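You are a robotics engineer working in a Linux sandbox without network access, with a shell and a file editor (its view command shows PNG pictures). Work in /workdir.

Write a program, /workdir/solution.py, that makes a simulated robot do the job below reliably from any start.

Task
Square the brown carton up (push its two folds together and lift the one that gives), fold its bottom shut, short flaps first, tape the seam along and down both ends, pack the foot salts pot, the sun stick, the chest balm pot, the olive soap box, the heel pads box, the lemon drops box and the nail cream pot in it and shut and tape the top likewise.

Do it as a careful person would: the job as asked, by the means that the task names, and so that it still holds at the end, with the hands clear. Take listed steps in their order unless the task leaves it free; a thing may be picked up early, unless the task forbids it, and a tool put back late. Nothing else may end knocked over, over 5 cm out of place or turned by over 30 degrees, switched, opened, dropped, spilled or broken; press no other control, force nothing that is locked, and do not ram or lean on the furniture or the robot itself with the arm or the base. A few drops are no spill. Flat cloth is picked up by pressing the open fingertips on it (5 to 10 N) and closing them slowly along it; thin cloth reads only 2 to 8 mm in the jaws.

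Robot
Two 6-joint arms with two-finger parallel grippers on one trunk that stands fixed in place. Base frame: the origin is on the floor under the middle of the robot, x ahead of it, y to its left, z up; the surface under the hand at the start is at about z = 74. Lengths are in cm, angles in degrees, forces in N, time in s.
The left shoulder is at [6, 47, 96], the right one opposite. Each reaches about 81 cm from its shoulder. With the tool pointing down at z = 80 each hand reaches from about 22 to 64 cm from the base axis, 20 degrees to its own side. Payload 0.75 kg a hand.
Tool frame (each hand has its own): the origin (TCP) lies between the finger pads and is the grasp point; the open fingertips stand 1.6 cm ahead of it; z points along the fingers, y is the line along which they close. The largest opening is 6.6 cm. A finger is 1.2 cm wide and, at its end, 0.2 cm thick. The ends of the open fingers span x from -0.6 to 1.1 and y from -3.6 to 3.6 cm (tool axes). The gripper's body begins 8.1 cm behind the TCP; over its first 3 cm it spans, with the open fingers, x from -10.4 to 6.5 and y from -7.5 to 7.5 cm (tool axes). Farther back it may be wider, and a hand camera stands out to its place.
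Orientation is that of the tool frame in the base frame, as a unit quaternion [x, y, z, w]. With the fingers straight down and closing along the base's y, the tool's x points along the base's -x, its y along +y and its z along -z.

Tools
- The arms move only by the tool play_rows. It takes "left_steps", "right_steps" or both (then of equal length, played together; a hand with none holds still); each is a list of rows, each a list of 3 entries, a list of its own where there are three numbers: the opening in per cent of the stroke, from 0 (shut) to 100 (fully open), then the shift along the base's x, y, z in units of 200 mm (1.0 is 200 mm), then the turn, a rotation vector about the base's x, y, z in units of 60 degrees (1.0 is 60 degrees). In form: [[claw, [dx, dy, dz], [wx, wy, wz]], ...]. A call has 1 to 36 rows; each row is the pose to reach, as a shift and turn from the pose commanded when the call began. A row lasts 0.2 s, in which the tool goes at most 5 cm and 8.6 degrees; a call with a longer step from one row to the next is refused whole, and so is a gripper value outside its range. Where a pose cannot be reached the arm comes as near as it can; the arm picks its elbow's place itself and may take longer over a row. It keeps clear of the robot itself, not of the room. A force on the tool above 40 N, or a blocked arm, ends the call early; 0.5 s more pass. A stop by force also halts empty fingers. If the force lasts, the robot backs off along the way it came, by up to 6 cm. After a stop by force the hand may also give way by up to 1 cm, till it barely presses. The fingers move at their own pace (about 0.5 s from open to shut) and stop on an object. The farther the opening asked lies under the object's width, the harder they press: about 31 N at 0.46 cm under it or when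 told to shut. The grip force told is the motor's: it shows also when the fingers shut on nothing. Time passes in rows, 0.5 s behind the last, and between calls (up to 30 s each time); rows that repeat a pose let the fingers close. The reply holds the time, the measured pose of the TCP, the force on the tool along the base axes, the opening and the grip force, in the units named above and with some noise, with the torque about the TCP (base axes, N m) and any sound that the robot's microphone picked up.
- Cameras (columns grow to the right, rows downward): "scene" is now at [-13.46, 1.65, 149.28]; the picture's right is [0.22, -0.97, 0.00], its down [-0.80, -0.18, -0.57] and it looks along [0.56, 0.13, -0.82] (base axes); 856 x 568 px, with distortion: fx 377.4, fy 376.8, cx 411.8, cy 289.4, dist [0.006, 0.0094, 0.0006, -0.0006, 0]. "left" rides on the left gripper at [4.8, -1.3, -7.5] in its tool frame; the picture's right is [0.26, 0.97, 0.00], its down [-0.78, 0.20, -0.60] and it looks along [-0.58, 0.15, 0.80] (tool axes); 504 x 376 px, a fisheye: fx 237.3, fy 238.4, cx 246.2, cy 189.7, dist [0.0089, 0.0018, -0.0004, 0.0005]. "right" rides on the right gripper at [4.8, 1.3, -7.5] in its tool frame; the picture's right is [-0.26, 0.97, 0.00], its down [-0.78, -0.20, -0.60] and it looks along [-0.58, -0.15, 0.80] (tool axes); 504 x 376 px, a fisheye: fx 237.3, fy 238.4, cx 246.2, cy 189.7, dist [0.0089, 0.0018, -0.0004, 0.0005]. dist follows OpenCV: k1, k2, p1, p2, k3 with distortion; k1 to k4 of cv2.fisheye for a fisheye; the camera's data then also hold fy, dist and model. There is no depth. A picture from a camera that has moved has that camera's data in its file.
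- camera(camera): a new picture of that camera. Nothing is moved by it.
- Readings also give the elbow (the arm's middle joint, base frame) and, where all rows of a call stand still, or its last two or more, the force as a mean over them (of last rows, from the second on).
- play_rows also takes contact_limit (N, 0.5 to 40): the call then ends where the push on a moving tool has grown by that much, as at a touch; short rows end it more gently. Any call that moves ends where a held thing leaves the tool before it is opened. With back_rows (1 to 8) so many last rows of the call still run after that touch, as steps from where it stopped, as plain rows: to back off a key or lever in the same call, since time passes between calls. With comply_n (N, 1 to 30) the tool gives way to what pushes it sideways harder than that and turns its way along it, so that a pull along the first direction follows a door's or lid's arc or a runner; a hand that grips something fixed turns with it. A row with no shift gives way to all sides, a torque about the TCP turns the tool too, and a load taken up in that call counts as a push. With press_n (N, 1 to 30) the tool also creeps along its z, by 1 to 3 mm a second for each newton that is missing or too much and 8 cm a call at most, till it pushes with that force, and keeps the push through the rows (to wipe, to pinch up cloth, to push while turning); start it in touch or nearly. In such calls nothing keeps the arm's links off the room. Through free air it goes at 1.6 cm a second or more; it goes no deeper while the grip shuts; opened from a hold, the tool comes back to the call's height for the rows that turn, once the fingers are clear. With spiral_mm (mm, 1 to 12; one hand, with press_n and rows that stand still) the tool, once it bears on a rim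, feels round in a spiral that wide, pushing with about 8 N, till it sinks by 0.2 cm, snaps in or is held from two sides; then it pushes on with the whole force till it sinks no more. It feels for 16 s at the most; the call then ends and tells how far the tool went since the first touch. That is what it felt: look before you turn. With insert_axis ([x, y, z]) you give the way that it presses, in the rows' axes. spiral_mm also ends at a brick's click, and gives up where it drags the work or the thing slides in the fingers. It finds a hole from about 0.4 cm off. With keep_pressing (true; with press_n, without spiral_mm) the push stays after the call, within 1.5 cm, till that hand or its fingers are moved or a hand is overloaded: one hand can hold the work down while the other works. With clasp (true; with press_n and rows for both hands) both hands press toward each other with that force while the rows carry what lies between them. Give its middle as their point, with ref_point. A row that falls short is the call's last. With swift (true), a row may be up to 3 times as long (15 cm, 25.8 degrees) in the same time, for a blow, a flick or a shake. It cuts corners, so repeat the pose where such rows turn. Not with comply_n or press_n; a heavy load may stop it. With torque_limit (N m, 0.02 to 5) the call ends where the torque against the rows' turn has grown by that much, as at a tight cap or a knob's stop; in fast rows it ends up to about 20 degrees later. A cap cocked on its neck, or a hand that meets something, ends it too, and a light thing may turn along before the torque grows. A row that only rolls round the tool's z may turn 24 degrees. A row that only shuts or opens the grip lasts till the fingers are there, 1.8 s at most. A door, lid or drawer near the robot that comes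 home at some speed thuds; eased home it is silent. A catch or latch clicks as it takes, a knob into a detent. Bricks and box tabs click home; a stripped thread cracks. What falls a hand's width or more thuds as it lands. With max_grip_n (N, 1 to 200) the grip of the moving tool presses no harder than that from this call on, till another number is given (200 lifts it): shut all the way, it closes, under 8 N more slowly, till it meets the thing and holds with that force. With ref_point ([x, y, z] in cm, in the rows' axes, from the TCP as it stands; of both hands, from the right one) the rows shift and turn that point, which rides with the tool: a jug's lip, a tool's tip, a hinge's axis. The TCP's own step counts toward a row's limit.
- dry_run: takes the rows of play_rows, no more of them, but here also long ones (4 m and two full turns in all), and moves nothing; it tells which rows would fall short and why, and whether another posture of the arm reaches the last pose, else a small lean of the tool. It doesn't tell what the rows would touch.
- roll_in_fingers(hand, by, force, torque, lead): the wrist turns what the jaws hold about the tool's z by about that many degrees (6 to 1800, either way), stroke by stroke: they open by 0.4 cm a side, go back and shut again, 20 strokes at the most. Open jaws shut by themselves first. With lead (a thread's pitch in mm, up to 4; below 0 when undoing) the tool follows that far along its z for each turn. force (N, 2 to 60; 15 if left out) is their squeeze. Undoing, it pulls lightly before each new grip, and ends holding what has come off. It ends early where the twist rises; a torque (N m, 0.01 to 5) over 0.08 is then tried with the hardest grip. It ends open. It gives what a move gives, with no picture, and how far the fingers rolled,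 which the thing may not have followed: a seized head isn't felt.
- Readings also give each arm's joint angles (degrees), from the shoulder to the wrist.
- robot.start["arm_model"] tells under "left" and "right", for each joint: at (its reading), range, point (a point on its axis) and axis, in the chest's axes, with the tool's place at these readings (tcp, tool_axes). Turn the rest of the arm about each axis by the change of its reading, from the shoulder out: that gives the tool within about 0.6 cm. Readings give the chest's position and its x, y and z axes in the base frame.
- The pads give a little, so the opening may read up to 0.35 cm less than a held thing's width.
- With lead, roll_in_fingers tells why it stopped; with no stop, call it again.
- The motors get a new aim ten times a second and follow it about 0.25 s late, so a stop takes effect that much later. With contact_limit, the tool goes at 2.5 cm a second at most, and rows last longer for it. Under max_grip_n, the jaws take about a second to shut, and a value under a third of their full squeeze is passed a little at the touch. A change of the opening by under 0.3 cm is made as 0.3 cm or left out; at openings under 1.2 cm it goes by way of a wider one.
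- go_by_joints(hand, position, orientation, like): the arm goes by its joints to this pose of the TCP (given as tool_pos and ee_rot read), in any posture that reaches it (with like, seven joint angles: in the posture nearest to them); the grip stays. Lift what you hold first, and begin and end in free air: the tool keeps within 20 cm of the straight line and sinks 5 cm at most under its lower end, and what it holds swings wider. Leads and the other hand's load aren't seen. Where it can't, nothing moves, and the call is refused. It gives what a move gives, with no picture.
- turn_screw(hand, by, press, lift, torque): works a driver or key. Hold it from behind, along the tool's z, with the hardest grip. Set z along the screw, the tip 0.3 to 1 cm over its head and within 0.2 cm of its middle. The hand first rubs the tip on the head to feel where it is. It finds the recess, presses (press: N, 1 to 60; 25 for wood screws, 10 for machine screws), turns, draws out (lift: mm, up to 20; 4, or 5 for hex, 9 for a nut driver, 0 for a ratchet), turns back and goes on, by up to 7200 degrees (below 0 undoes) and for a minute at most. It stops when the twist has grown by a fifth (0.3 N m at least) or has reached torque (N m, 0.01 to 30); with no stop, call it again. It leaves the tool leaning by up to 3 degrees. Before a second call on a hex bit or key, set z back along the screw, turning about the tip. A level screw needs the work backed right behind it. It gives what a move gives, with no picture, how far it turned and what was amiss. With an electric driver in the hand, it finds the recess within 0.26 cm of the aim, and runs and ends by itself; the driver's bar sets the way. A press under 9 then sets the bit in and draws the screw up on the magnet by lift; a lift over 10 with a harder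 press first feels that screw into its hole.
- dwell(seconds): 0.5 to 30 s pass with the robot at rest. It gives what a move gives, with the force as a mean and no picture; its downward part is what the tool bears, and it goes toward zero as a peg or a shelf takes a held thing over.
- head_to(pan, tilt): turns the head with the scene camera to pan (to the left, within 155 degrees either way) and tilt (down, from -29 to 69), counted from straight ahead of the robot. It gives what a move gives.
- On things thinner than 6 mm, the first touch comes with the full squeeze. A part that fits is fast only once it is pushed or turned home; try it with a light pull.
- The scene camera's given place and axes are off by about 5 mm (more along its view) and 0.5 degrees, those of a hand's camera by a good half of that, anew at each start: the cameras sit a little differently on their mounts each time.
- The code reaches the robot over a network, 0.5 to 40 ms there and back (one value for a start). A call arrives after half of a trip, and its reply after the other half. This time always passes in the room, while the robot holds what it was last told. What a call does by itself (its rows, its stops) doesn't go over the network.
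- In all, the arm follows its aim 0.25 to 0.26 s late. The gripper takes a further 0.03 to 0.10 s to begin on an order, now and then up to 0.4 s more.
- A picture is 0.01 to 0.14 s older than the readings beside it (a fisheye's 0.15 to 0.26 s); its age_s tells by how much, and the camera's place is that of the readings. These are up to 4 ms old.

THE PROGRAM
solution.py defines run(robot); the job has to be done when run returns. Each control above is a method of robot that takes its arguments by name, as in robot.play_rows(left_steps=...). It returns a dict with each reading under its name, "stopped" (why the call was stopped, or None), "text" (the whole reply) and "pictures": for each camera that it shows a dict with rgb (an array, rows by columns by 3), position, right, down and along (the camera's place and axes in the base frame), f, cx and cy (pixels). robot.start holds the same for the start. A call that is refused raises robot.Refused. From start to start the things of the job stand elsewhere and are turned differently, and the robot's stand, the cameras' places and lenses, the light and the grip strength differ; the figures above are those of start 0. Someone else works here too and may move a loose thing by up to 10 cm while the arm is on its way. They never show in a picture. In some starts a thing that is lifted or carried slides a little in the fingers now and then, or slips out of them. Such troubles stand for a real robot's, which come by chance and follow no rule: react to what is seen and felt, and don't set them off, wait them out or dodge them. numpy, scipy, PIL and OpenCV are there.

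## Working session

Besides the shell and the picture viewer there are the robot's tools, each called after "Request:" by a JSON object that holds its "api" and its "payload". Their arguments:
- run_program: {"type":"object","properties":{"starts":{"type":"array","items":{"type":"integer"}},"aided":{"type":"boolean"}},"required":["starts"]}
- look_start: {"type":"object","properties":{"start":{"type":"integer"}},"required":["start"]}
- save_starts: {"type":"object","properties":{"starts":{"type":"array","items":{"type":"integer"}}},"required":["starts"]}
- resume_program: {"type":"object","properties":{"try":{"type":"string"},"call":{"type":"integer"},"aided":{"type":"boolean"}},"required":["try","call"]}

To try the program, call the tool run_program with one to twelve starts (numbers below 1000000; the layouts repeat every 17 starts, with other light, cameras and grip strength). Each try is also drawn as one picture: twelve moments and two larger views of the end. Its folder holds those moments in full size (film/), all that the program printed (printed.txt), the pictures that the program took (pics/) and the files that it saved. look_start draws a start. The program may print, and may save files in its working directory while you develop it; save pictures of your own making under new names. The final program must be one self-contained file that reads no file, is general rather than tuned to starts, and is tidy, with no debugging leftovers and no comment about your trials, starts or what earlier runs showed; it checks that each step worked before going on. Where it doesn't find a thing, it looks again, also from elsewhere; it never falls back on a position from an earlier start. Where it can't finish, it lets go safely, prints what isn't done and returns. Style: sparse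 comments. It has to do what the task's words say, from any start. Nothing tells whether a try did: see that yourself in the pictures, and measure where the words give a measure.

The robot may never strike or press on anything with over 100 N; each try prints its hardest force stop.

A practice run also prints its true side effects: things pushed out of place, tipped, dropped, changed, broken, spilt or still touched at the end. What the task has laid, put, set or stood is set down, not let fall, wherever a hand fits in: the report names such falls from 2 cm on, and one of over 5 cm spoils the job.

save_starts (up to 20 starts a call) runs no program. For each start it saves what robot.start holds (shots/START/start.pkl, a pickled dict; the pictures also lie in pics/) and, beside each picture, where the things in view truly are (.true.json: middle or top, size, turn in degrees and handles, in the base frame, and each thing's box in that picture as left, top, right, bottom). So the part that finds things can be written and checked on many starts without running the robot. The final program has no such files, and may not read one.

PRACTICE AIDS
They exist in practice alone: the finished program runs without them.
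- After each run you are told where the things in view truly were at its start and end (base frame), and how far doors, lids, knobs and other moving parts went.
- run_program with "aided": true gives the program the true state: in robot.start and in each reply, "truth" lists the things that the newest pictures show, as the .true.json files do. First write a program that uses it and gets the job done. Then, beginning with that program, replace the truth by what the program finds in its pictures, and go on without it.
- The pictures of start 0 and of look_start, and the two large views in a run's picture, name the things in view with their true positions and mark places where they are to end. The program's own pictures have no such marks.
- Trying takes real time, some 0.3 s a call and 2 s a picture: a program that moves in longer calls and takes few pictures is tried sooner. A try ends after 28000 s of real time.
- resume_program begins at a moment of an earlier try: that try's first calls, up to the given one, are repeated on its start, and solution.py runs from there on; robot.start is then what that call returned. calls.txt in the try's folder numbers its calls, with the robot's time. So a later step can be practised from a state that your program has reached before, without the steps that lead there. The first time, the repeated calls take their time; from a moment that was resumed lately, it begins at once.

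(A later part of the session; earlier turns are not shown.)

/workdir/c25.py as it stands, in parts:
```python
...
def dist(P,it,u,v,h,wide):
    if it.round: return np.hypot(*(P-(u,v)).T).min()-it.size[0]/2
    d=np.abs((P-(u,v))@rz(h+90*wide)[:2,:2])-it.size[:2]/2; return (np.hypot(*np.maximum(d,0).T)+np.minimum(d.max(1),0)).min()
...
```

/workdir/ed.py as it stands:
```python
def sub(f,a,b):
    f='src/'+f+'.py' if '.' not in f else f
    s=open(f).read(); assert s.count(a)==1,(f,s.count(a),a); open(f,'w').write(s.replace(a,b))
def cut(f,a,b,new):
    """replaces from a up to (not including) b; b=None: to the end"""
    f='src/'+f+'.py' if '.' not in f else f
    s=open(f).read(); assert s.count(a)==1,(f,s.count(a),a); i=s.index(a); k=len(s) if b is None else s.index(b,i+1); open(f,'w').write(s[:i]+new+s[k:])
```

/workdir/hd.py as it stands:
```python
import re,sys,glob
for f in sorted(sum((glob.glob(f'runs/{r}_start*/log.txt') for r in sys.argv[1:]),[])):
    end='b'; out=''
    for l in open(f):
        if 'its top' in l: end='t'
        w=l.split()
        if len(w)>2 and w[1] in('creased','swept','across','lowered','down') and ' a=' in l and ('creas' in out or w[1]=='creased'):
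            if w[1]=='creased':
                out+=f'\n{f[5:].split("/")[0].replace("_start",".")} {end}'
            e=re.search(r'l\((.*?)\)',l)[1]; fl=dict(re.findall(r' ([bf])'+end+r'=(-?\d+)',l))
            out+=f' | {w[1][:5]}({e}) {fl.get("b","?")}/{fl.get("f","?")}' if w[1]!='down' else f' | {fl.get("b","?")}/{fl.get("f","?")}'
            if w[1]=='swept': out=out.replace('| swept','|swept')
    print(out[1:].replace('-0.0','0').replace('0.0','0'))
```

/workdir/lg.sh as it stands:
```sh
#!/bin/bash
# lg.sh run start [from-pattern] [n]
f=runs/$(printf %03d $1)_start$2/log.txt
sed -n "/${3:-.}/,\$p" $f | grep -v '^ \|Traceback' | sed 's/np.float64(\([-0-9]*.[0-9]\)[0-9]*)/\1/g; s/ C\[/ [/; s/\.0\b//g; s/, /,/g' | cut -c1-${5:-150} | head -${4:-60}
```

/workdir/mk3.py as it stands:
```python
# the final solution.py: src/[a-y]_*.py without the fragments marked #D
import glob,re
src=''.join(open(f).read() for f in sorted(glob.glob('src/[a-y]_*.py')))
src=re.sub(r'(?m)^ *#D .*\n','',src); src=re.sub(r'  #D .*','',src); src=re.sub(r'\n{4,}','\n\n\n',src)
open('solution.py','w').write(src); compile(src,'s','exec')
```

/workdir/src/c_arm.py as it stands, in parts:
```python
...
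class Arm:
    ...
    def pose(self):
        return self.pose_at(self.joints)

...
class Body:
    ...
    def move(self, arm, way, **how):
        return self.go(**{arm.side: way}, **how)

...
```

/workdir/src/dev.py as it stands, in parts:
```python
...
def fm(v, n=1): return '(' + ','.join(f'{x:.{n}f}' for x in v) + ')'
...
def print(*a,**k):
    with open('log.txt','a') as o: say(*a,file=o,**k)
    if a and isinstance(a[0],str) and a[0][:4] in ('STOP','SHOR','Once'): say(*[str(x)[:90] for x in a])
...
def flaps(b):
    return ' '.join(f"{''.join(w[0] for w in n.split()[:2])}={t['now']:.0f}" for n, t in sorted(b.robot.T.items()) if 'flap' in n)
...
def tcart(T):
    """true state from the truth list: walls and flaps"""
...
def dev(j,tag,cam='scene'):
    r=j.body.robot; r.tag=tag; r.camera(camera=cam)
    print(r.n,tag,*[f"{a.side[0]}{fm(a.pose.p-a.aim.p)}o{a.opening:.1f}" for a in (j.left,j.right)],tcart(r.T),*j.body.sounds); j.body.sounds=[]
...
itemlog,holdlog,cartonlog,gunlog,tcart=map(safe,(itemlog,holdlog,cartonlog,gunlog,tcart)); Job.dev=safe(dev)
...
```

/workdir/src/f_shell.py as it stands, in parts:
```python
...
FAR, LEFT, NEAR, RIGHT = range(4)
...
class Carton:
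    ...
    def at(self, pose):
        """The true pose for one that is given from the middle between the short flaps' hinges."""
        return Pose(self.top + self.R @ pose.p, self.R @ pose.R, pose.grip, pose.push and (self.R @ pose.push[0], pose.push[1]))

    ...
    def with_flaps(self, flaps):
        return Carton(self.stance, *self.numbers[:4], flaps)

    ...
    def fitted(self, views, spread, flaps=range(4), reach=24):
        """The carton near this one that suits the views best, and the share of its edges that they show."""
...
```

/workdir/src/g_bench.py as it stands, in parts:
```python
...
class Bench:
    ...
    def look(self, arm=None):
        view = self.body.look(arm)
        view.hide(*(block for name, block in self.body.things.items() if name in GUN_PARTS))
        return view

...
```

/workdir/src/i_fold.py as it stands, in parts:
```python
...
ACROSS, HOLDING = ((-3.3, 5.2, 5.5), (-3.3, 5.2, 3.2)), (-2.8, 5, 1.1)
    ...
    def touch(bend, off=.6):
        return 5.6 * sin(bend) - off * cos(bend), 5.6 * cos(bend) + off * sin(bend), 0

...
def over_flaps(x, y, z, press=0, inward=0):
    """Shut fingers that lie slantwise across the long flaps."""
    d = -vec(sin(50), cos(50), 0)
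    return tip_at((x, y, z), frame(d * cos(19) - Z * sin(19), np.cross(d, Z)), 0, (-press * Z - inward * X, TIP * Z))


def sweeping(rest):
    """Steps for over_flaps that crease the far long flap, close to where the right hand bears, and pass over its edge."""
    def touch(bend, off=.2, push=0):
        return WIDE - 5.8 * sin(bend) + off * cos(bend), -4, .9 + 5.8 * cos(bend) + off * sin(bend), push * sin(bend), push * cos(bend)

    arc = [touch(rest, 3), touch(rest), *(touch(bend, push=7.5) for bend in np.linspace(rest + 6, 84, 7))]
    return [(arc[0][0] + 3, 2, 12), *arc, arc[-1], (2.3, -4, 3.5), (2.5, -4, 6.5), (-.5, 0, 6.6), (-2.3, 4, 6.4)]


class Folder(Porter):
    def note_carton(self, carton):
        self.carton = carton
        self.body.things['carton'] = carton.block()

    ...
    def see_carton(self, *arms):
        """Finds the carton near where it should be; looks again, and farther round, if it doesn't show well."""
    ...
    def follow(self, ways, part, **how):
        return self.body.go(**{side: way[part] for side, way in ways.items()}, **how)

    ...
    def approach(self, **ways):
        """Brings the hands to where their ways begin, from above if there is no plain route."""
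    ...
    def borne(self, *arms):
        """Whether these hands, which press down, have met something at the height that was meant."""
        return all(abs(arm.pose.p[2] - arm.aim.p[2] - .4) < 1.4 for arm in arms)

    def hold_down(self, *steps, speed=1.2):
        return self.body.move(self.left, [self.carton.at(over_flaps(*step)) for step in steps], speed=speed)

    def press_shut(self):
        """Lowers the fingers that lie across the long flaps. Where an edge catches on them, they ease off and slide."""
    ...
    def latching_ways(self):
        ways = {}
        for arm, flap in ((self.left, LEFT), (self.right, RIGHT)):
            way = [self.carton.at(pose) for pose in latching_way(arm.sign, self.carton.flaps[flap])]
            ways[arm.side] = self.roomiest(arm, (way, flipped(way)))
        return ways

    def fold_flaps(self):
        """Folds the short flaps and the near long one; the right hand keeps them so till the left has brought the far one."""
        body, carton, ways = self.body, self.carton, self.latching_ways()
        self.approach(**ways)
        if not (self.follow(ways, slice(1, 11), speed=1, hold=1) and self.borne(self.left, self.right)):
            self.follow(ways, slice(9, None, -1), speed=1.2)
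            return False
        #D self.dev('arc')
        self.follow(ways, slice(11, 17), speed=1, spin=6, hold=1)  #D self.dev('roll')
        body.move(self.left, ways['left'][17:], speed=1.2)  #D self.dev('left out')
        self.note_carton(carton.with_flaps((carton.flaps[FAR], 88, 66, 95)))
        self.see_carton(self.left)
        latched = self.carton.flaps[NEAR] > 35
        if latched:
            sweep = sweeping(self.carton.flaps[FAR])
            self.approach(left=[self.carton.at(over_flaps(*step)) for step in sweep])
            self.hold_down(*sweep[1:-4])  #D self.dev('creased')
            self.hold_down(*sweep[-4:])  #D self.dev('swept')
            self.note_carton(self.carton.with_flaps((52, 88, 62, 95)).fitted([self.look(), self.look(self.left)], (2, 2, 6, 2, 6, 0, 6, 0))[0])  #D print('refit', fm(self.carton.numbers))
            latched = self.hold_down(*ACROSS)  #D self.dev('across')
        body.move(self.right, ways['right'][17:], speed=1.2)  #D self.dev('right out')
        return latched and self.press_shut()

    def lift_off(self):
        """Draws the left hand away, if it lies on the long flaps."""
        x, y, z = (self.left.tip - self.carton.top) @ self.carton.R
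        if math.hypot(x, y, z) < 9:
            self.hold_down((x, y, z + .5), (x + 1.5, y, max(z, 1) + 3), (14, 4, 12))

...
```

```bash
cd /workdir && python hd.py 112 113 2>&1 | tail -40; sed -n 1,156p src/f_shell.py
```

```text
112.16 b | creas(-0.4,-0.1,-0.3) 87/60 |swept(0.1,-0.1,-0.1) 48/58 | acros(0.1,-0.3,1.7) 59/58 | lower(0.1,0,-0.2) 89/89 | 90/90
113.11 b | creas(4.5,2.9,-0.6) 14/55 |swept(0.7,0.2,1.5) 19/55 | acros(-0.6,-0.6,3.0) 23/54 | lower(0,0,0) 23/43 | lower(0,0,0) 21/40 | lower(0,0,0) 19/39
113.11 b | creas(-0.2,0.1,-0.4) 85/60 |swept(0.1,0,0) 42/60 | acros(-0.5,-0.3,1.5) 60/60 | lower(-0.1,0.1,-0.1) 89/89 | 90/90 | ?/?
113.11 t | creas(-0.6,0,-0.7) 60/90 |swept(0.1,0,-0.2) 60/46 | acros(-0.2,-0.4,1.3) 62/62 | lower(0,-0.2,-0.1) 90/90 | 90/90
113.18 b | creas(0,0.1,-0.2) 86/57 |swept(0.1,0,0.3) 46/56 | acros(0.2,-0.1,1.9) 58/57 | lower(0.4,0.1,0) 88/88 | 90/90 | ?/?
113.18 t | creas(-0.6,-0.1,-0.7) 61/90 |swept(0,0,0.2) 61/43 | acros(-0.4,-0.5,1.5) 61/61 | lower(-0.5,-0.5,0.1) 88/88 | 90/90
113.19 b | creas(-0.7,0,-0.5) 88/57 |swept(-0.1,0.1,0.2) 45/57 | acros(-0.1,-0.1,2.0) 56/56 | lower(-1.2,-0.3,-0.1) 89/89 | 90/90 | ?/?
113.19 t | creas(-0.8,0,-0.8) 60/90 |swept(-0.2,0.1,-0.2) 60/46 | acros(-0.2,-0.2,1.6) 61/61 | lower(-0.4,-0.2,0) 89/89 | 90/90 | lower(0,0.1,-0.1) 90/90 | 90/90 | lower(0.1,0,-0.2) 90/90 | 90/90 | lower(-0.2,0.1,-0.2) 90/90 | 90/90 | lower(-0.2,0.1,-0.1) 90/90 | 90/90 | lower(-0.2,0,-0.2) 90/90 | 90/90 | lower(-0.2,0.1,-0.2) 90/90 | 90/90
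113.20 b | creas(0,-0.1,-0.3) 86/60 |swept(0.1,-0.3,0.1) 48/59 | acros(-0.2,-0.5,1.6) 44/60 | lower(-1.1,-0.5,-0.2) 79/89 | 81/90 | ?/?
113.20 t | creas(-0.6,0,-0.8) 63/90 |swept(-0.1,0,-0.2) 63/45 | acros(-0.5,-0.4,1.1) 64/64 | lower(-0.3,-0.3,0) 89/89 | 90/90
113.21 b | creas(-0.3,0.1,-0.1) 85/64 |swept(-0.2,0,0.3) 47/63 | acros(-0.4,0,1.3) 62/61 | lower(-0.4,0.2,-0.2) 89/89 | 90/90 | ?/?
113.21 t | creas(-0.7,-0.2,-0.8) 59/90 |swept(0,0.2,-0.6) 59/49 | acros(0.1,0,1.5) 60/61 | lower(0.2,0,0) 89/90 | 90/90
113.9 b | creas(0.1,0.2,-0.1) 83/64 |swept(0.1,-0.2,0.2) 48/64 | acros(-0.3,-0.3,1.4) 63/63 | lower(0,0.1,-0.1) 89/88 | 90/90 | ?/?
113.9 t | creas(-0.4,-0.1,-0.9) 61/90 |swept(0,-0.1,-0.1) 61/44 | acros(-0.5,-0.7,1.4) 62/61 | lower(-0.4,-0.5,0.1) 88/88 | 90/90


# ---------------------------------------------------------------- the carton's shape, and finding it in pictures

WIDE, LONG, FLAP = 7.7, 11.2, 7.65
FAR, LEFT, NEAR, RIGHT = range(4)
HINGES, INSET = vec(5.09, 4.68, 5.09, 4.68), vec(.2, .5, .2, .5)
CARTON_FLOOR = BOARD + .8
PLATFORM = vec((18.8, -99, 83.3), (18.8, 99, 83.3), (-50, 99, 83.3), (-50, -99, 83.3))


def hidden(points, eye, panels):
    """Which points lie behind any of these rectangles."""
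    corner, u, v = panels[:, 0], panels[:, 1] - panels[:, 0], panels[:, 3] - panels[:, 0]
    normal, rays = np.cross(u, v), points - eye
    t = ((corner - eye) * normal).sum(1) / (rays @ normal.T + 1e-9)
    hit = eye + t[..., None] * rays[:, None] - corner
    inside = [np.abs((hit * side).sum(2) / (side * side).sum(1) - .5) < .5 for side in (u, v)]
    return (inside[0] & inside[1] & (t > 0) & ((1 - t) * np.linalg.norm(rays, axis=1)[:, None] > .7)).any(1)


class Carton:
    """x runs across the seam, y along it, z out of the end that is worked on. Flaps count inward from upright."""

    def __init__(self, stance, x, y, yaw, skew=0, flaps=(0, 0, 0, 0)):
        self.stance, self.numbers = stance, vec(x, y, yaw, skew, *flaps)
        self.place, self.yaw, self.skew, self.flaps = self.numbers[:2], yaw, skew, self.numbers[4:]
        self.R = rz(yaw) @ ry(-90 * (stance == 'lying'))
        self.centre = vec(x, y, BOARD + {'lying': .2 + WIDE * cos(skew), 'bottom up': 12.75, 'upright': 5.25}[stance])
        self.top = self.centre + HINGES[LEFT] * self.R[:, 2]

    @property
    def shut(self):
        return self.flaps.min() > 80

    def at(self, pose):
        """The true pose for one that is given from the middle between the short flaps' hinges."""
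        return Pose(self.top + self.R @ pose.p, self.R @ pose.R, pose.grip, pose.push and (self.R @ pose.push[0], pose.push[1]))

    def panels(self):
        """The corners of the four flaps, the four walls and, while they are open, the other end's flaps."""
        start = vec((1, -1), (1, 1), (-1, 1), (-1, -1)) @ vec((WIDE * cos(self.skew), -WIDE * sin(self.skew), 0), (0, LONG, 0))
        end = np.roll(start, -1, 0)
        along = (end - start) / np.linalg.norm(end - start, axis=1)[:, None]
        up = np.outer(HINGES, Z)
        a, b = start + along * INSET[:, None], end - along * INSET[:, None]
        out = FLAP * (np.outer(cos(self.flaps), Z) + sin(self.flaps)[:, None] * np.cross(Z, along))
        panels = [(a + up, b + up, b + up + out, a + up + out), (start - up, end - up, end + up, start + up)]
        if self.stance != 'upright':
            panels.append((a - up, b - up, b - up - FLAP * Z, a - up - FLAP * Z))
        return self.centre + np.concatenate([np.stack(corners, 1) for corners in panels]) @ self.R.T

    def encloses(self, points):
        return (np.abs((points[..., :2] - self.place) @ self.R[:2, :2]) < (WIDE, LONG)).all(-1) & (self.stance == 'upright')

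    def block(self):
        corners = (self.panels.reshape(-1, 3) - self.centre) @ self.R
        low, high = corners.min(0) - .2, corners.max(0) + .2
        return Block(self.centre + self.R @ (low + high) / 2, self.R, (high - low) / 2)

    def blocks(self):
        blocks = []
        for a, b, c, d in self.panels:
            blocks.append(Block((a + c) / 2, frame(d - a, b - a), vec(.2, math.dist(a, b) / 2, math.dist(a, d) / 2)))
        return blocks

    def sketch(self, view, flaps=range(4)):
        """Its edges as a view shows them, with those of these flaps only."""
        blend, panel, kind = outline(len(self.panels))
        points = np.einsum('npc,ncx->npx', blend, self.panels[panel])
        shown = ~hidden(points[:, 1], view.p, np.vstack([self.panels, [PLATFORM]])) & ((panel > 3) | np.isin(panel, flaps))
        return sketch(view, Edges(points, kind), shown)

    def changed(self, by):
        x, y, yaw, skew, *flaps = self.numbers + by
        return Carton(self.stance, x, y, yaw, skew, flaps)

    def with_flaps(self, flaps):
        return Carton(self.stance, *self.numbers[:4], flaps)

    def likeness(self, view, flap):
        """How well a view bears out this flap: edges round it, and none across its face."""
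        a, b, c, d = self.panels[flap]
        rim = edges([(d, c, EITHER, 5), (a, d, EITHER, 3), (b, c, EITHER, 3)])
        face = a + np.linspace(.12, .88, 5)[:, None, None] * (b - a) + np.linspace(.12, .9, 14)[:, None] * (d - a)
        drawn, pixels = sketch(view, rim, ~hidden(rim.points[:, 1], view.p, self.panels)), view.project(face)
        seen = ~hidden(face.reshape(-1, 3), view.p, self.panels).reshape(5, -1) * sample(view.clear, pixels)
        steps = (np.linalg.norm(np.diff(sample(view.tone, pixels), axis=1), axis=2) * seen[:, 1:] * seen[:, :-1]).max(1)
        facing = min(1, 4 * abs(unit(np.cross(b - a, d - a)) @ unit(view.p - c)))
        off = np.arange(-4, 4.1, .5) * math.dist(view.p, c) / view.focal[0]
        edge = (responses(drawn, 4)[1] * np.exp(-off ** 2 / .18)).max(1) - .4 * drawn.shown * sample(view.clear, drawn.pixels[:, 1])
        return edge.sum() - facing * (steps ** 2 / (steps ** 2 + .02)).sum()

    def gapes(self, views):
        """Whether the views show a long flap standing open."""
        best = [sum(self.changed((angle - self.flaps[flap]) * np.eye(8)[4 + flap]).likeness(view, flap) for view in views)
                for flap in (FAR, NEAR) for angle in range(16, 61, 3)]  #D print('gapes', max(best))
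        return max(best) > 1.5

    def taped(self, view):
        """At which places, from the right wall over the seam to the left wall, a view shows tape on both sides of the middle."""
        along = np.r_[-14.2, -12.8, np.linspace(-10, 10, 9), 12.8, 14.2]
        down = (np.abs(along) - LONG - .15).clip(0)
        middles = self.top + np.column_stack([0 * along, along - np.sign(along) * down, .55 - down]) @ self.R.T
        normals = np.where(down[:, None] > 0, np.outer(np.sign(along), self.R[:, 1]), Z)
        pixels = view.project(middles[:, None] + np.outer((-5.6, -.7, .7, 5.6), self.R[:, 0]))
        orange, clear = sample(cv2.blur(view.tone, (3, 3)), pixels)[..., 1:].sum(2), sample(view.clear, pixels) > 0
        card = np.where(clear, orange, np.inf)[:, ::3].min(1)
        facing = ((view.p - middles) * normals).sum(1) > .25 * np.linalg.norm(view.p - middles, axis=1)
        return facing & clear[:, 1:3].all(1) & (orange[:, 1:3].min(1) > card + .25)

    def fitted(self, views, spread, flaps=range(4), reach=24):
        """The carton near this one that suits the views best, and the share of its edges that they show."""
        free = np.flatnonzero(spread)

        def model(x):
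            carton = self.changed(x @ np.eye(8)[free])
            return [carton.sketch(view, flaps) for view in views]

        x, score = search(model, np.zeros(len(free)), vec(*spread)[free], reach)
        return self.changed(x @ np.eye(8)[free]), score.sum()

    def with_flaps_found(self, views):
        carton = self
        for flap in (NEAR, LEFT, RIGHT, FAR, NEAR):
            options = [carton.changed((angle - carton.flaps[flap]) * np.eye(8)[4 + flap]) for angle in range(int(min(self.flaps[flap], 0)) - 16, 101, 2)]
            scores = [sum(option.likeness(view, flap) for view in views) - abs(option.flaps[flap] - self.flaps[flap]) / 60 for option in options]
            carton = options[int(np.argmax(scores))]
        return carton

    def found(self, views, within=1):
        """The carton as the views show it, if it is not far from this guess."""
        lying = self.stance == 'lying'
        loose = not lying and not self.shut
        spread = (2.5, 2.5, 6, 12 if lying else 4 * (self.stance != 'upright'), 0, 0, 0, 0)
        starts = [(0, 0, 0)] + [np.multiply(way, (5, 5, 14)) * within for way in itertools.product((-1, 0, 1), repeat=3)
                                if 0 < np.abs(way).sum() <= within]
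        fits = [self.changed((*start, 0, 0, 0, 0, 0)).fitted(views, spread, range(4 * (not loose))) for start in starts]
        carton = max(fits, key=lambda fit: fit[1])[0]
        if loose:
            carton = carton.with_flaps_found(views)
        return carton.fitted(views, (.6, .6, 2, spread[3] / 2) + (4 * loose,) * 4, reach=6)


@functools.cache
def outline(count):
    """The pieces of the edges of so many panels: how each is blended from its panel's corners, the panel, the kind."""
    corner, lines, panel = np.eye(4), [], []
    for i in range(count):
        across = 4 if i % 2 else 6
        sides = ((0, 1, across), (1, 2, 3), (2, 3, across)) if i // 4 == 1 else ((1, 2, 2), (2, 3, across), (3, 0, 2))
        lines += [(corner[a], corner[b], EITHER, n) for a, b, n in sides]
        panel += [i] * sum(n for _, _, n in sides)
    blend, kind = edges(lines)
    return blend, np.array(panel), kind
```

```bash
cd /workdir && cat > /tmp/p.py <<'EOF'
from ed import *
sub('i_fold',"def sweeping(rest):","def sweeping(rest, force):")
sub('i_fold',"touch(bend, push=7.5)","touch(bend, push=force)")
cut('i_fold',"    def fold_flaps(self):","    def lift_off(self):",'''    def crease_far_flap(self):
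        """Says whether it gave, and the fingers have come to lie across both long flaps."""
        for force in (9, 13):
            sweep = sweeping(self.carton.flaps[FAR], force)
            self.approach(left=[self.carton.at(over_flaps(*step)) for step in sweep])
            self.hold_down(*sweep[1:-4])  #D self.dev('creased')
            if math.dist(self.left.pose.p, self.left.aim.p) < 2.5:
                self.hold_down(*sweep[-4:])  #D self.dev('swept')
                views = [self.look(), self.look(self.left)]
                self.note_carton(self.carton.with_flaps((47, 88, 61, 95)).fitted(views, (.6, .6, 2, 1, 4, 0, 4, 0), reach=6)[0])  #D print('refit', fm(self.carton.numbers), tcart(self.body.robot.T))
                return self.hold_down(*ACROSS)
            self.hold_down(*sweep[1::-1])
            self.see_carton(self.left)
        return False

    def fold_flaps(self):
        """Folds the short flaps and the near long one; the right hand keeps them so till the left has brought the far one."""
        body, carton, ways = self.body, self.carton, self.latching_ways()
        self.approach(**ways)
        if not (self.follow(ways, slice(1, 11), speed=1, hold=1) and self.borne(self.left, self.right)):
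            self.follow(ways, slice(9, None, -1), speed=1.2)
            return False
        #D self.dev('arc')
        self.follow(ways, slice(11, 17), speed=1, spin=6, hold=1)  #D self.dev('roll')
        body.move(self.left, ways['left'][17:], speed=1.2)  #D self.dev('left out')
        self.note_carton(carton.with_flaps((carton.flaps[FAR], 88, 66, 95)))
        self.see_carton(self.left)
        latched = self.carton.flaps[NEAR] > 35 and self.crease_far_flap()  #D self.dev('across')
        body.move(self.right, ways['right'][17:], speed=1.2)  #D self.dev('right out')
        return latched and self.press_shut()

''')
EOF
python /tmp/p.py && ./lg.sh 113 11 'roll' 16 260; grep -n "def tcart" -A8 src/dev.py
```

```text
324 roll l(0.5,-0,0.1)o4.1 r(-1.1,1.2,-0.2)o4.1 a=88 bb=-1 fb=55 lb=100 rb=99 [30.3,-18.2,87.5] y-47 t90
326 left out l(0,-0.1,-0.1)o6.6 r(-0.7,0.7,-0.1)o4.2 a=89 bb=-1 fb=54 lb=88 rb=100 [30.7,-18.2,87.8] y-48 t90
332 seen (36.2,-13.1,41.7,0,-2.6,81.8,57.9,96) 75 | a=90 bb=-1 fb=54 lb=88 rb=100 [30.8,-18.3,87.8] y-48 t90
338 creased l(4.5,2.9,-0.6)o0 r(-0.6,0.3,-0.1)o4.1 a=89 bb=14 fb=55 lb=88 rb=101 [30.7,-18.7,87.8] y-48 t90
340 swept l(0.7,0.2,1.5)o0 r(-0.9,0.7,-0.2)o4.1 a=90 bb=19 fb=55 lb=87 rb=99 [30.3,-18.8,87.5] y-45 t90
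refit (35.2,-13.2,45.6,-0.3,56.7,88,55.8,95)
344 across l(-0.6,-0.6,3)o0 r(-0.7,0.6,-0.2)o4.1 a=90 bb=23 fb=54 lb=87 rb=99 [30.4,-18.8,87.5] y-45 t90
346 right out l(-0.6,-0.6,3.1)o0 r(-0.1,-0.1,0)o6.6 a=90 bb=23 fb=47 lb=86 rb=87 [30.6,-18.6,87.5] y-45 t90
STOP 348 stopped in row 3 (left hand): the force on the tool passed its limit at 45 N (the readings are from after the stop); the commanded pose is now the mea
349 lowered l(0,0,0)o0 r(0,0,0)o6.6 a=90 bb=23 fb=43 lb=86 rb=87 [30.4,-18.9,87.5] y-45 t90
STOP 352 stopped in row 3 (left hand): the force on the tool passed its limit at 40 N (the readings are from after the stop); the commanded pose is now the mea
353 lowered l(0,0,0)o0 r(0,0,0)o6.6 a=90 bb=21 fb=40 lb=86 rb=86 [30.4,-19.2,87.5] y-45 t90
STOP 356 stopped in row 3 (left hand): the force on the tool passed its limit at 40 N (the readings are from after the stop); the commanded pose is now the mea
357 lowered l(0,0,0)o0 r(0,0,0)o6.6 a=90 bb=19 fb=39 lb=86 rb=86 [31,-19,87.5] y-44 t90
367 seen (35.8,-13.3,45.6,0.6,12.3,80.9,31.5,82) 125 | a=90 bb=12 fb=29 lb=85 rb=84 [30.9,-19,87.5] y-44 t90
377 arc l(0.1,-0.1,1.1)o6.4 r(0.3,-0.1,0.9)o6.3 a=90 bb=12 fb=29 lb=99 rb=101 [30.9,-18.9,87.5] y-44 t90
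59:def tcart(T):
60-    """true state from the truth list: walls and flaps"""
61-    s=''
62-    for n in ('left wall','right wall'):
63-        if n in T: s=f"a={T[n]['now']:.0f}"; break
64-    else:
65-        if 'back wall' in T: s=f"a={180-T['back wall']['now']:.0f}"
66-    s+=' '+' '.join(f"{''.join(w[0] for w in n.split()[:2])}={t['now']:.0f}" for n,t in sorted(T.items()) if 'flap' in n and (abs(t['now'])>1.5 or END in n))
67-    if 'brown carton' in T: t=T['brown carton']; s+=f" C{t['centre']} y{t['yaw']} t{t['tilt']}"
```

```bash
cd /workdir && cat src/g_bench.py src/l_pack.py
```

```text
# ---------------------------------------------------------------- the bench and what stands on it

class Bench:
    """Knows where things are, and looks for them."""

    def __init__(self, robot):
        self.body = Body(robot)
        self.left, self.right = self.body.left, self.body.right
        self.items = goods()
        self.board = self.flat = self.gun = self.gun_home = self.gun_hold = self.carton = None
        self.steepest, self.strips = 68, []

    def park(self, *arms):
        def to_its_side(arm):
            self.body.travel(arm, Pose(vec(31, 41 * arm.sign, 108), DOWN, STROKE))

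        for arm in arms:
            try:
                to_its_side(arm)
            except Failed:
                to_its_side(self.body.other(arm))
                to_its_side(arm)

    def get_ready(self):
        body = self.body
        body.things = {'bench': between_corners((0, -70, 0), (110, 70, 86)), 'sheet': between_corners((64, -70, 0), (110, 70, 104))}
        body.take(body.robot.head_to(pan=0, tilt=50))
        self.park(self.left, self.right)
        scene = body.look()
        board, flat = find_bench(scene)
        body.furniture = furniture(find_booth(scene))
        shots = []
        for arm in (self.left, self.right):
            for q in SURVEY:
                body.travel(arm, arm.pose_at(vec(*q)))
                shots.append((arm, body.look(arm), arm.joints))
            self.park(arm)
        self.board, self.flat = fit_errors(body, scene, shots, board, flat)
        for arm, view, joints in shots:
            view.p, view.R = arm.eye(view, joints)
        for side in SIDE:
            body.wood[side] = wood_tone([view for arm, view, _ in shots if arm.side == side], self.board)
        scene.p, scene.R = scene.nudged(body.head)
        body.wood['scene'] = wood_tone([scene], self.board)
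        board = Block(vec(*self.board[:2], TABLE), rz(self.board[2]), vec(17, 47, BOARD - TABLE))
        body.furniture = [board, *furniture(find_booth(scene))]
        body.things = {'sheet': find_sheet(scene)}
        self.note_flat(self.flat)
        self.note_gun(find_gun([scene], self.board + (2, -39, 0)))

    def note_flat(self, flat):
        self.flat = flat
        self.body.things['carton'] = Block(vec(*flat[:2], BOARD), rz(flat[2]), vec(12.8, 18.6, 1.4))

    def note_gun(self, gun):
        if gun is None:
            raise Failed('the tape gun is not to be seen')
        self.gun = gun
        self.body.things.update(gun_blocks(gun))

    def floor(self, points):
        """The height of what bears a thing under each point."""
        sheet = self.body.things['sheet']
        on_board = (np.abs((points[..., :2] - self.board[:2]) @ rz(self.board[2])[:2, :2]) < (17, 47)).all(-1)
        depth, across, _ = np.moveaxis((points - sheet.centre) @ sheet.axes, -1, 0)
        slope = np.where(np.abs(across) < sheet.half[1], points[..., 2] - (depth + sheet.half[0]) / sheet.axes[2, 0], 0)
        inside = self.carton.encloses(points) if self.carton else False
        return np.maximum(np.where(inside, CARTON_FLOOR, np.where(on_board, BOARD, TABLE)), slope)

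    def look(self, arm=None):
        view = self.body.look(arm)
        view.hide(*(block for name, block in self.body.things.items() if name in GUN_PARTS))
        return view

    def peek(self, arm, point, views=(), distance=15, side=(0, 0, 0)):
        """A hand's view of a point, from that side, or from another than these views."""
        blocks, options = self.body.obstacles(), []
        for heading, tilt, far in itertools.product(range(-150, 151, 30), (10, 30, 50, 70), (0, 8)):
            R = rz(heading) @ ry(-tilt) @ DOWN
            pose = Pose(point - (distance + far) * R[:, 2], R, STROKE)
            sight = unit(point - pose.p - R @ (4.8, 0, -7.5))
            alike = sum(max(0, unit(point - view.p) @ sight - .6) for view in views) + sight @ side
            options += [(400 * alike + 5 * far + tilt / 3 + np.abs(q - arm.q).max() / 3, q) for q in arm.postures(pose, 8)]
        for _, q in sorted(options, key=lambda option: option[0]):
            if gap(arm.balls(q), blocks) > 3:
                self.body.travel(arm, arm.pose_at(q)._replace(grip=STROKE))
                return self.look(arm)
        raise Failed(f'the {arm.side} hand gets no view of {point.round()}')

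    def arm_for(self, point):
        return self.left if point[1] > 0 else self.right

    def note(self, item):
        self.body.things[item.name] = item.block()

    def places_of(self, item, view):
        """Where a view may show an item, the likeliest first."""
        found = [(item.fit([view], self.floor, place), item.centre, item.axes) for place in item.likely_places(view, self.floor)]
        taken, places = [other.centre for other in self.items if other.known and other is not item], []
        for score, centre, axes in sorted(found, key=lambda entry: -entry[0]):
            if score > .5 and centre[2] < 88 and all(math.dist(centre, place) > 3 for place in taken):
                taken.append(centre)
                places.append((centre, axes))
        return places

    def take_stock(self):
        """Notes where the head's camera shows the goods that are not yet known, or no longer where they were."""
        self.park(self.left, self.right)
        scene = self.look()
        for item in self.items:
            if item.known and not (self.carton and self.carton.encloses(item.centre)) and not item.shows_in(scene):
                item.lose(item.centre)
        for item in sorted(self.items, key=lambda item: item.mark not in GAUDY):
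            for item.centre, item.axes in () if item.known else self.places_of(item, scene)[:1]:
                item.views = [scene]
                self.note(item)

    def outlooks(self, lost_at):
        """Views of where a thing was lost, then of the whole bench: the head's, then the hands'."""
        if lost_at is not None:
            self.park(self.body.other(self.arm_for(lost_at)))
            with contextlib.suppress(Failed):
                yield self.peek(self.arm_for(lost_at), lost_at, distance=20)
        self.park(self.left, self.right)
        yield self.look()
        for arm in (self.left, self.right):
            for x, y in ((58, 14), (55, 34), (36, 36), (30, 10)):
                with contextlib.suppress(Failed):
                    yield self.peek(arm, vec(x, self.board[1] + y * arm.sign, 77), distance=22)
            self.park(arm)

    def inspect(self, item, view):
        """Takes a close look where a view has shown an item; says whether it is there."""
        place, views = item.centre, [view]
        arm = self.arm_for(place)
        self.note(item)
        self.park(self.body.other(arm))
        for _ in range(2):
            views.append(self.peek(arm, place, views))
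            score = item.fit(views, self.floor, place)
            if item.tilt < 1 and score > 1:
                break
        self.note(item)
        item.known = score > .7 and any(item.shows_in(view) for view in views[1:])
        item.views = views if item.known else []
        return item.known

    def find(self, item):
        likeliest = self.body.things.get(item.name)
        if item.views and self.inspect(item, item.views[0]):
            return
        for view in self.outlooks(item.lost_at):
            for item.centre, item.axes in self.places_of(item, view):
                if self.inspect(item, view):
                    return
        self.body.things.pop(item.name, None)
        if likeliest:
            self.body.things[item.name] = likeliest
        raise Failed(f'the {item.name} is not to be found')


# ---------------------------------------------------------------- packing

class Packer(Turner):
    def place_in_carton(self, item, hold, planned):
        """The tool's pose that stands the item at its place; it was to be held as planned, and is held so."""
        u, v, heading, _ = PLACES[item.name]
        R = self.carton.R @ rz(heading) @ LEANING @ planned.R.T @ hold.R
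        return self.put_at(item, hold, R, (self.carton.centre + self.carton.R @ (u, v, 0))[:2], 1.1)

    def hand_over(self, item):
        """Stands the item where the right hand can take it for packing."""
        between_arms = [vec(max(26, self.board[0] - 13) + x, y) for x, y in ((0, 9), (0, 11), (2, 11), (0, 7))]
        right = self.free_places(item, self.right, (-8, -11, 6, 9, 3, 12), (26, 29, 23))
        self.shift(item, lambda arm: between_arms if arm is self.left else right)

    def put_in(self, item, planned):
        body, arm = self.body, self.right
        move = Move(0, arm, planned, self.place_in_carton(item, planned, planned), OVER_THE_FLAPS)
        with self.holding(item, move):
            view, hold = self.bring(item, move)
            views = [self.look(), view]
            for view in views:
                view.hide(item.held(arm.pose, hold).block())
            carton, score = self.carton.fitted(views, (1, 1, 2, 0, 2, 1, 2, 1), reach=12)  #D cartonlog(self, carton, score, views)
            self.note_carton(carton)
            put = self.place_in_carton(item, hold, planned)
            body.move(arm, [shifted(put, up * Z)._replace(grip=0) for up in (OVER_THE_FLAPS, 10)], speed=2)
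            body.settle(arm)
            self.set_down(item, move, hold, put)
        item.track(self.look(arm))
        body.move(arm, shifted(put, 15 * Z))

    def is_packed(self, item):
        return self.carton.encloses(item.centre) and (item.centre + item.corners @ item.axes.T)[:, 2].max() < self.carton.top[2]

    def pack(self, item):
        hold = self.packing_hold(item)
        if hold is None:
            self.hand_over(item)
        else:
            self.put_in(item, hold)

    def pack_all(self):
        self.put_in_place()
        self.set_long_flaps(46, 35, 70)
        for item in sorted(self.items, key=lambda item: list(PLACES).index(item.name)):
            if not self.persevere(item, self.is_packed, self.pack):
                raise Failed(f'the {item.name} could not be packed')
        for item in self.items:
            del self.body.things[item.name]
```

```bash
cd /workdir && grep -n "crease_far_flap\|def sweeping" src/i_fold.py && python mk3.py && wc solution.py && grep -n "#" solution.py | grep -v "^[0-9]*:# ------" | head -40; grep -n "dev\|truth\|print(" solution.py
```

```text
95:def sweeping(rest, force):
334:    def crease_far_flap(self):
361:        latched = self.carton.flaps[NEAR] > 35 and self.crease_far_flap()  #D self.dev('across')
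  2410  15051 118753 solution.py
1389:# In the order of packing: the place across and along the carton, the hand's heading there, and the turn of its grip.
2004:# The roller's place along the seam and its height, the gun's lean, and the push along and down. Under 45 degrees the blade cuts.
1590:                print(f'Once more: {trouble}.')
2127:                print(f'Once more: {trouble}.')
2399:                print(f'Once more: {trouble}.')
2408:            print(f'Stopped, because {trouble}. Not done: {"; ".join(name for name, _ in stages[i:])}.')
2410:    print('The carton is packed, shut and taped.')
```

```bash
cd /workdir && cat src/h_goods.py
```

```text
# ---------------------------------------------------------------- moving the goods

Move = namedtuple('Move', 'worth arm hold put rise swing', defaults=(0,))
GENTLE, FIRM = {'max_grip_n': 12}, {'max_grip_n': 200}

# In the order of packing: the place across and along the carton, the hand's heading there, and the turn of its grip.
PLACES = {'chest balm pot': (-4, .7, 145, 0), 'nail cream pot': (4.6, -.5, -21, 0), 'lemon drops box': (-3.6, -6.4, 223, 90),
          'heel pads box': (-3.9, 7.3, 131, 0), 'foot salts pot': (3.4, -7.2, -48, 0), 'olive soap box': (2.8, 5.7, 75, 0),
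          'sun stick': (.1, -3, -90, 0)}
LEANING, OVER_THE_FLAPS = ry(-30) @ DOWN, 18


def packing_holds(item):
    end, spin = np.sign(item.axes[2, 2]), PLACES[item.name][3]
    turns = [ry(90 - 90 * end) @ rz(spin + more) @ LEANING for more in range(0, 360, 15 if item.round else 180)]
    return [tip_at(end * (item.size[2] / 2 - 1.4) * Z + R[:, 2], R, min(STROKE, item.width(R) + 3)) for R in turns]


def held_at(item, hold, swing=0):
    """The tool's pose for a hold. Fingers that are swung a little aslant turn the item as they shut."""
    return hold._replace(p=item.centre + item.axes @ hold.p, R=rz(swing) @ item.axes @ hold.R)


def pick_way(pick):
    z = pick.R[:, 2]
    return [shifted(pick, -8 * z), pick, shifted(pick, 5 * unit(2 * Z - z))]


class Porter(Bench):
    def leeway(self, arm, way, blocks, least=.2):
        """The room that the arm has along a way, in cm; its joints' room counts too."""
        for q in sorted(arm.postures(way[1], 3), key=room, reverse=True):
            if gap(padded(arm.balls(q, way[1].grip)), blocks) < least:
                break
            (before, a), (after, b) = arm.follow(q, way[:1]), arm.follow(q, way[2:])
            if min(a, b) > 3:
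                return min(a / 6, b / 6, gap(padded(np.vstack([arm.balls(p, way[1].grip) for p in before + after])), blocks))
        return -1

    def picks(self, item, arm, swing):
        """The best way to take an item at each pitch and depth, with its worth."""
        blocks, found = self.body.obstacles(item.name), []
        for pitch, worth, holds in item.holds():
            options = []
            for hold in holds:
                pick = held_at(item, hold, swing)
                if pick.R[2, 2] < -.05 and abs(pick.R[2, 1]) < .6:
                    leeway = self.leeway(arm, pick_way(pick), blocks)
                    if leeway > .2:
                        options.append((worth + min(leeway, 1.5) + min(hold.grip - item.width(hold.R), 2.5) / 2 - 2 * abs(pick.R[2, 1])
                                        - np.abs(arm.posture(pick, arm.q) - arm.q).max() / 600, pitch, hold))
            found += sorted(options, key=lambda option: -option[0])[:1]
        return sorted(found, key=lambda option: -option[0])

    def put_at(self, item, hold, R, place, loose=1.8):
        """The tool's pose that sets an item down there, with the tool turned so."""
        axes = R @ hold.R.T
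        centre = vec(*place, self.floor(vec(*place, 0)) + np.abs(axes[2]) @ item.size / 2)
        return Pose(centre + axes @ hold.p, R, min(STROKE, item.width(hold.R) + loose))

    def is_stored(self, item):
        x, y, _ = item.centre
        aside = abs(y - self.board[1]) > 39 or (y - self.board[1] > 33 and abs(x - self.board[0]) > 9.5)
        return item.tilt < 1 and aside and math.hypot(x - 6, abs(y) - 47) < 52

    def free_places(self, item, arm, xs, ys):
        others = [block for name, block in self.body.things.items() if name != item.name]
        places = [rz(self.board[2])[:2, :2] @ (x, y * arm.sign) + self.board[:2] for y in ys for x in xs]
        return [place for place in places if 25 < place[0] < 54 and gap(vec((*place, 77, 5)), others) > 0]

    def packing_hold(self, item):
        """The best way for the right hand to take a standing item so that it can go into the carton, if there is one."""
        blocks, best, most = self.body.obstacles(item.name), None, .5
        for hold in packing_holds(item) if item.tilt < 1 else ():
            leeway = self.leeway(self.right, pick_way(held_at(item, hold)), blocks, most)
            if most < min(leeway, 2):
                best, most = hold, min(leeway, 2)
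        return best

    def plan_move(self, item, stands, swing):
        """Stands the item on either end at one of an arm's stands, handy for packing if it can; else puts it by to take it anew."""
        moves, blocks = [], self.body.obstacles(item.name)
        for arm in (self.left, self.right):
            if item.centre[1] * arm.sign < -14:
                continue
            spare = self.free_places(item, arm, (6, 9, 3, 12, 0, -8, -11), (26, 29, 32, 23, 36, 40, 52))
            ends = [(0, 0, stands(arm)), (180, .3, stands(arm)), (90, 5, spare), (-90, 5, spare)]
            ends += [(0, 2.5, spare), (180, 2.8, spare)] * (item.tilt > 1)
            for (worth, pitch, hold), (quarter, cost, places) in itertools.product(self.picks(item, arm, swing), ends):
                lean, worth = wrap(pitch - quarter), worth - cost - .5 * (arm is self.right)
                for place, heading in itertools.product(places, (0, 180, 90, -90, 45, -45, 135, -135)):
                    if abs(lean) > 75 or any(move.worth >= worth for move in moves):
                        break
                    put = self.put_at(item, hold, rz(heading) @ ry(lean) @ DOWN, place)
                    if self.leeway(arm, [shifted(put, 7 * Z), put], blocks, .5) > .5:
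                        handy = quarter % 180 or place[1] > 20 or self.packing_hold(item.held(put, hold))
                        moves.append(Move(worth - 1.5 * (not handy), arm, hold, put, 7, swing))
        return max(moves, key=lambda move: move.worth, default=None)

    def carrying(self, arm):
        return len(arm.holds) > 0 and arm.opening > arm.span - .7

    def take(self, item, move):
        body, arm, hold = self.body, move.arm, move.hold
        planned = held_at(item, hold, move.swing)
        body.travel(arm, pick_way(planned)[0], pick_way(planned)[1:])
        body.settle(arm)
        if not item.track(self.look(arm)):
            raise Failed(f'the {item.name} is not where it was')
        above, pick, lifted = pick_way(held_at(item, hold, move.swing))
        if not body.move(arm, [between(above, pick, .4), pick], speed=1, options=GENTLE):
            raise Failed(f'the hand met something at the {item.name}')
        if math.dist(arm.pose.p, pick.p) < 1.5:
            body.settle(arm, within=.3)
        body.grip(arm, 0)
        if abs(arm.opening - item.width(hold.R)) > .8:
            raise Failed(f'the hand missed the {item.name}')
        del body.things[item.name]
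        arm.span, arm.holds = arm.opening, carried(item.balls(), Pose(-hold.p @ hold.R, hold.R.T))
        body.move(arm, lifted._replace(grip=0), speed=2)

    def bring(self, item, move):
        """Carries the item to above its place; returns the hand's view there and the hold that it shows."""
        body, arm = self.body, move.arm
        for again in (True, True, False):
            try:
                if self.carrying(arm):
                    body.travel(arm, shifted(move.put, move.rise * Z)._replace(grip=0), [move.put])
                break
            except Failed:
                if not again:
                    raise
        if not self.carrying(arm):
            raise Failed(f'the {item.name} slipped')
        view = self.look(arm)
        hold = item.hold_seen(view, arm.pose, move.hold)  #D holdlog(self, item, arm, move.hold, hold)
        return view, hold

    def set_down(self, item, move, hold, put):
        """Lowers the item to its place and opens the fingers; they stay just above it."""
        body, arm = self.body, move.arm
        lowered = body.move(arm, shifted(put, 1.6 * Z)._replace(grip=0), speed=1) and math.dist(arm.pose.p, arm.aim.p) < 1.5
        if not (lowered and self.carrying(arm)):
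            body.move(arm, shifted(put, move.rise * Z)._replace(grip=0), speed=2)
            raise Failed(f'the {item.name} met something on its way down')
        body.settle(arm, within=.3)
        body.move(arm, shifted(put, -.15 * Z)._replace(grip=0), speed=.5, hold=1)
        body.grip(arm, put.grip)
        arm.empty()
        vars(item).update(vars(item.held(put, hold)))
        self.note(item)
        body.move(arm, [shifted(put, 2 * Z), shifted(put, 7 * Z)], speed=2)

    @contextlib.contextmanager
    def holding(self, item, move):
        """Takes an item for a move. After a mishap the hand puts it back if it can and lets go, and the goods are looked over."""
        self.park(self.body.other(move.arm))
        try:
            self.take(item, move)
            yield
        except Failed:
            with contextlib.suppress(Failed):
                if self.carrying(move.arm):
                    _, pick, lifted = pick_way(held_at(item, move.hold, move.swing)._replace(grip=0))
                    self.body.travel(move.arm, lifted, [pick])
                    self.body.move(move.arm, shifted(pick, .3 * Z), speed=1)
            item.lose(move.arm.tip if len(move.arm.holds) else item.centre)
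            self.let_go(move.arm)
            self.take_stock()
            raise

    def shift(self, item, stands):
        move = next(filter(None, (self.plan_move(item, stands, swing) for swing in (0, 10, -10, 18, -18))), None)
        if move is None:
            item.lose(item.centre)
            raise Failed(f'no hand can take the {item.name}')
        with self.holding(item, move):
            hold, planned = self.bring(item, move)[1], item.held(move.put, move.hold)
            R = planned.axes @ hold.R
            if self.leeway(move.arm, [move.arm.aim, self.put_at(item, hold, R, planned.centre[:2])], self.body.obstacles(), 0) <= 0:
                R = move.put.R
            self.set_down(item, move, hold, self.put_at(item, hold, R, planned.centre[:2]))

    def let_go(self, arm):
        """Backs off after a mishap. What is still held is lowered till it stands."""
        body = self.body
        if self.carrying(arm):
            drop = min(gap(carried(arm.holds, arm.pose), body.furniture[:2]), 30)
            body.move(arm, shifted(arm.pose, -drop * Z), speed=.5, options={'contact_limit': 8})
        body.move(arm, arm.aim._replace(grip=STROKE, push=None))
        arm.empty()
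        for back in pick_way(arm.aim)[::-2]:
            if arm.follow(arm.q, [back])[1] > 0 and body.move(arm, back, speed=2):
                break

    def persevere(self, item, done, step, tries=6):
        """Takes steps with an item till it is done; says whether it is."""
        for _ in range(tries):
            try:
                if not item.known:
                    self.find(item)
                if not done(item):
                    step(item)
                if done(item):
                    return True
            except Failed as trouble:
                print(f'Once more: {trouble}.')
        return False

    def store(self, item):
        self.shift(item, lambda arm: self.free_places(item, arm, range(13, -17, -2), (42, 51.5)) +
                   self.free_places(item, arm, (13, 11, -11, -13), (34.5,)))

    def clear_bench(self):
        """Stands all the goods out of the carton's way."""
        for look in (True, True, False):
            if look:
                self.take_stock()
            farthest_first = sorted(self.items, key=lambda item: -item.centre[0] if item.views else 0)
            left = [item for item in farthest_first if not self.persevere(item, self.is_stored, self.store, 4)]
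        if left:
            raise Failed(f'the {left[0].name} could not be cleared out of the way')
```

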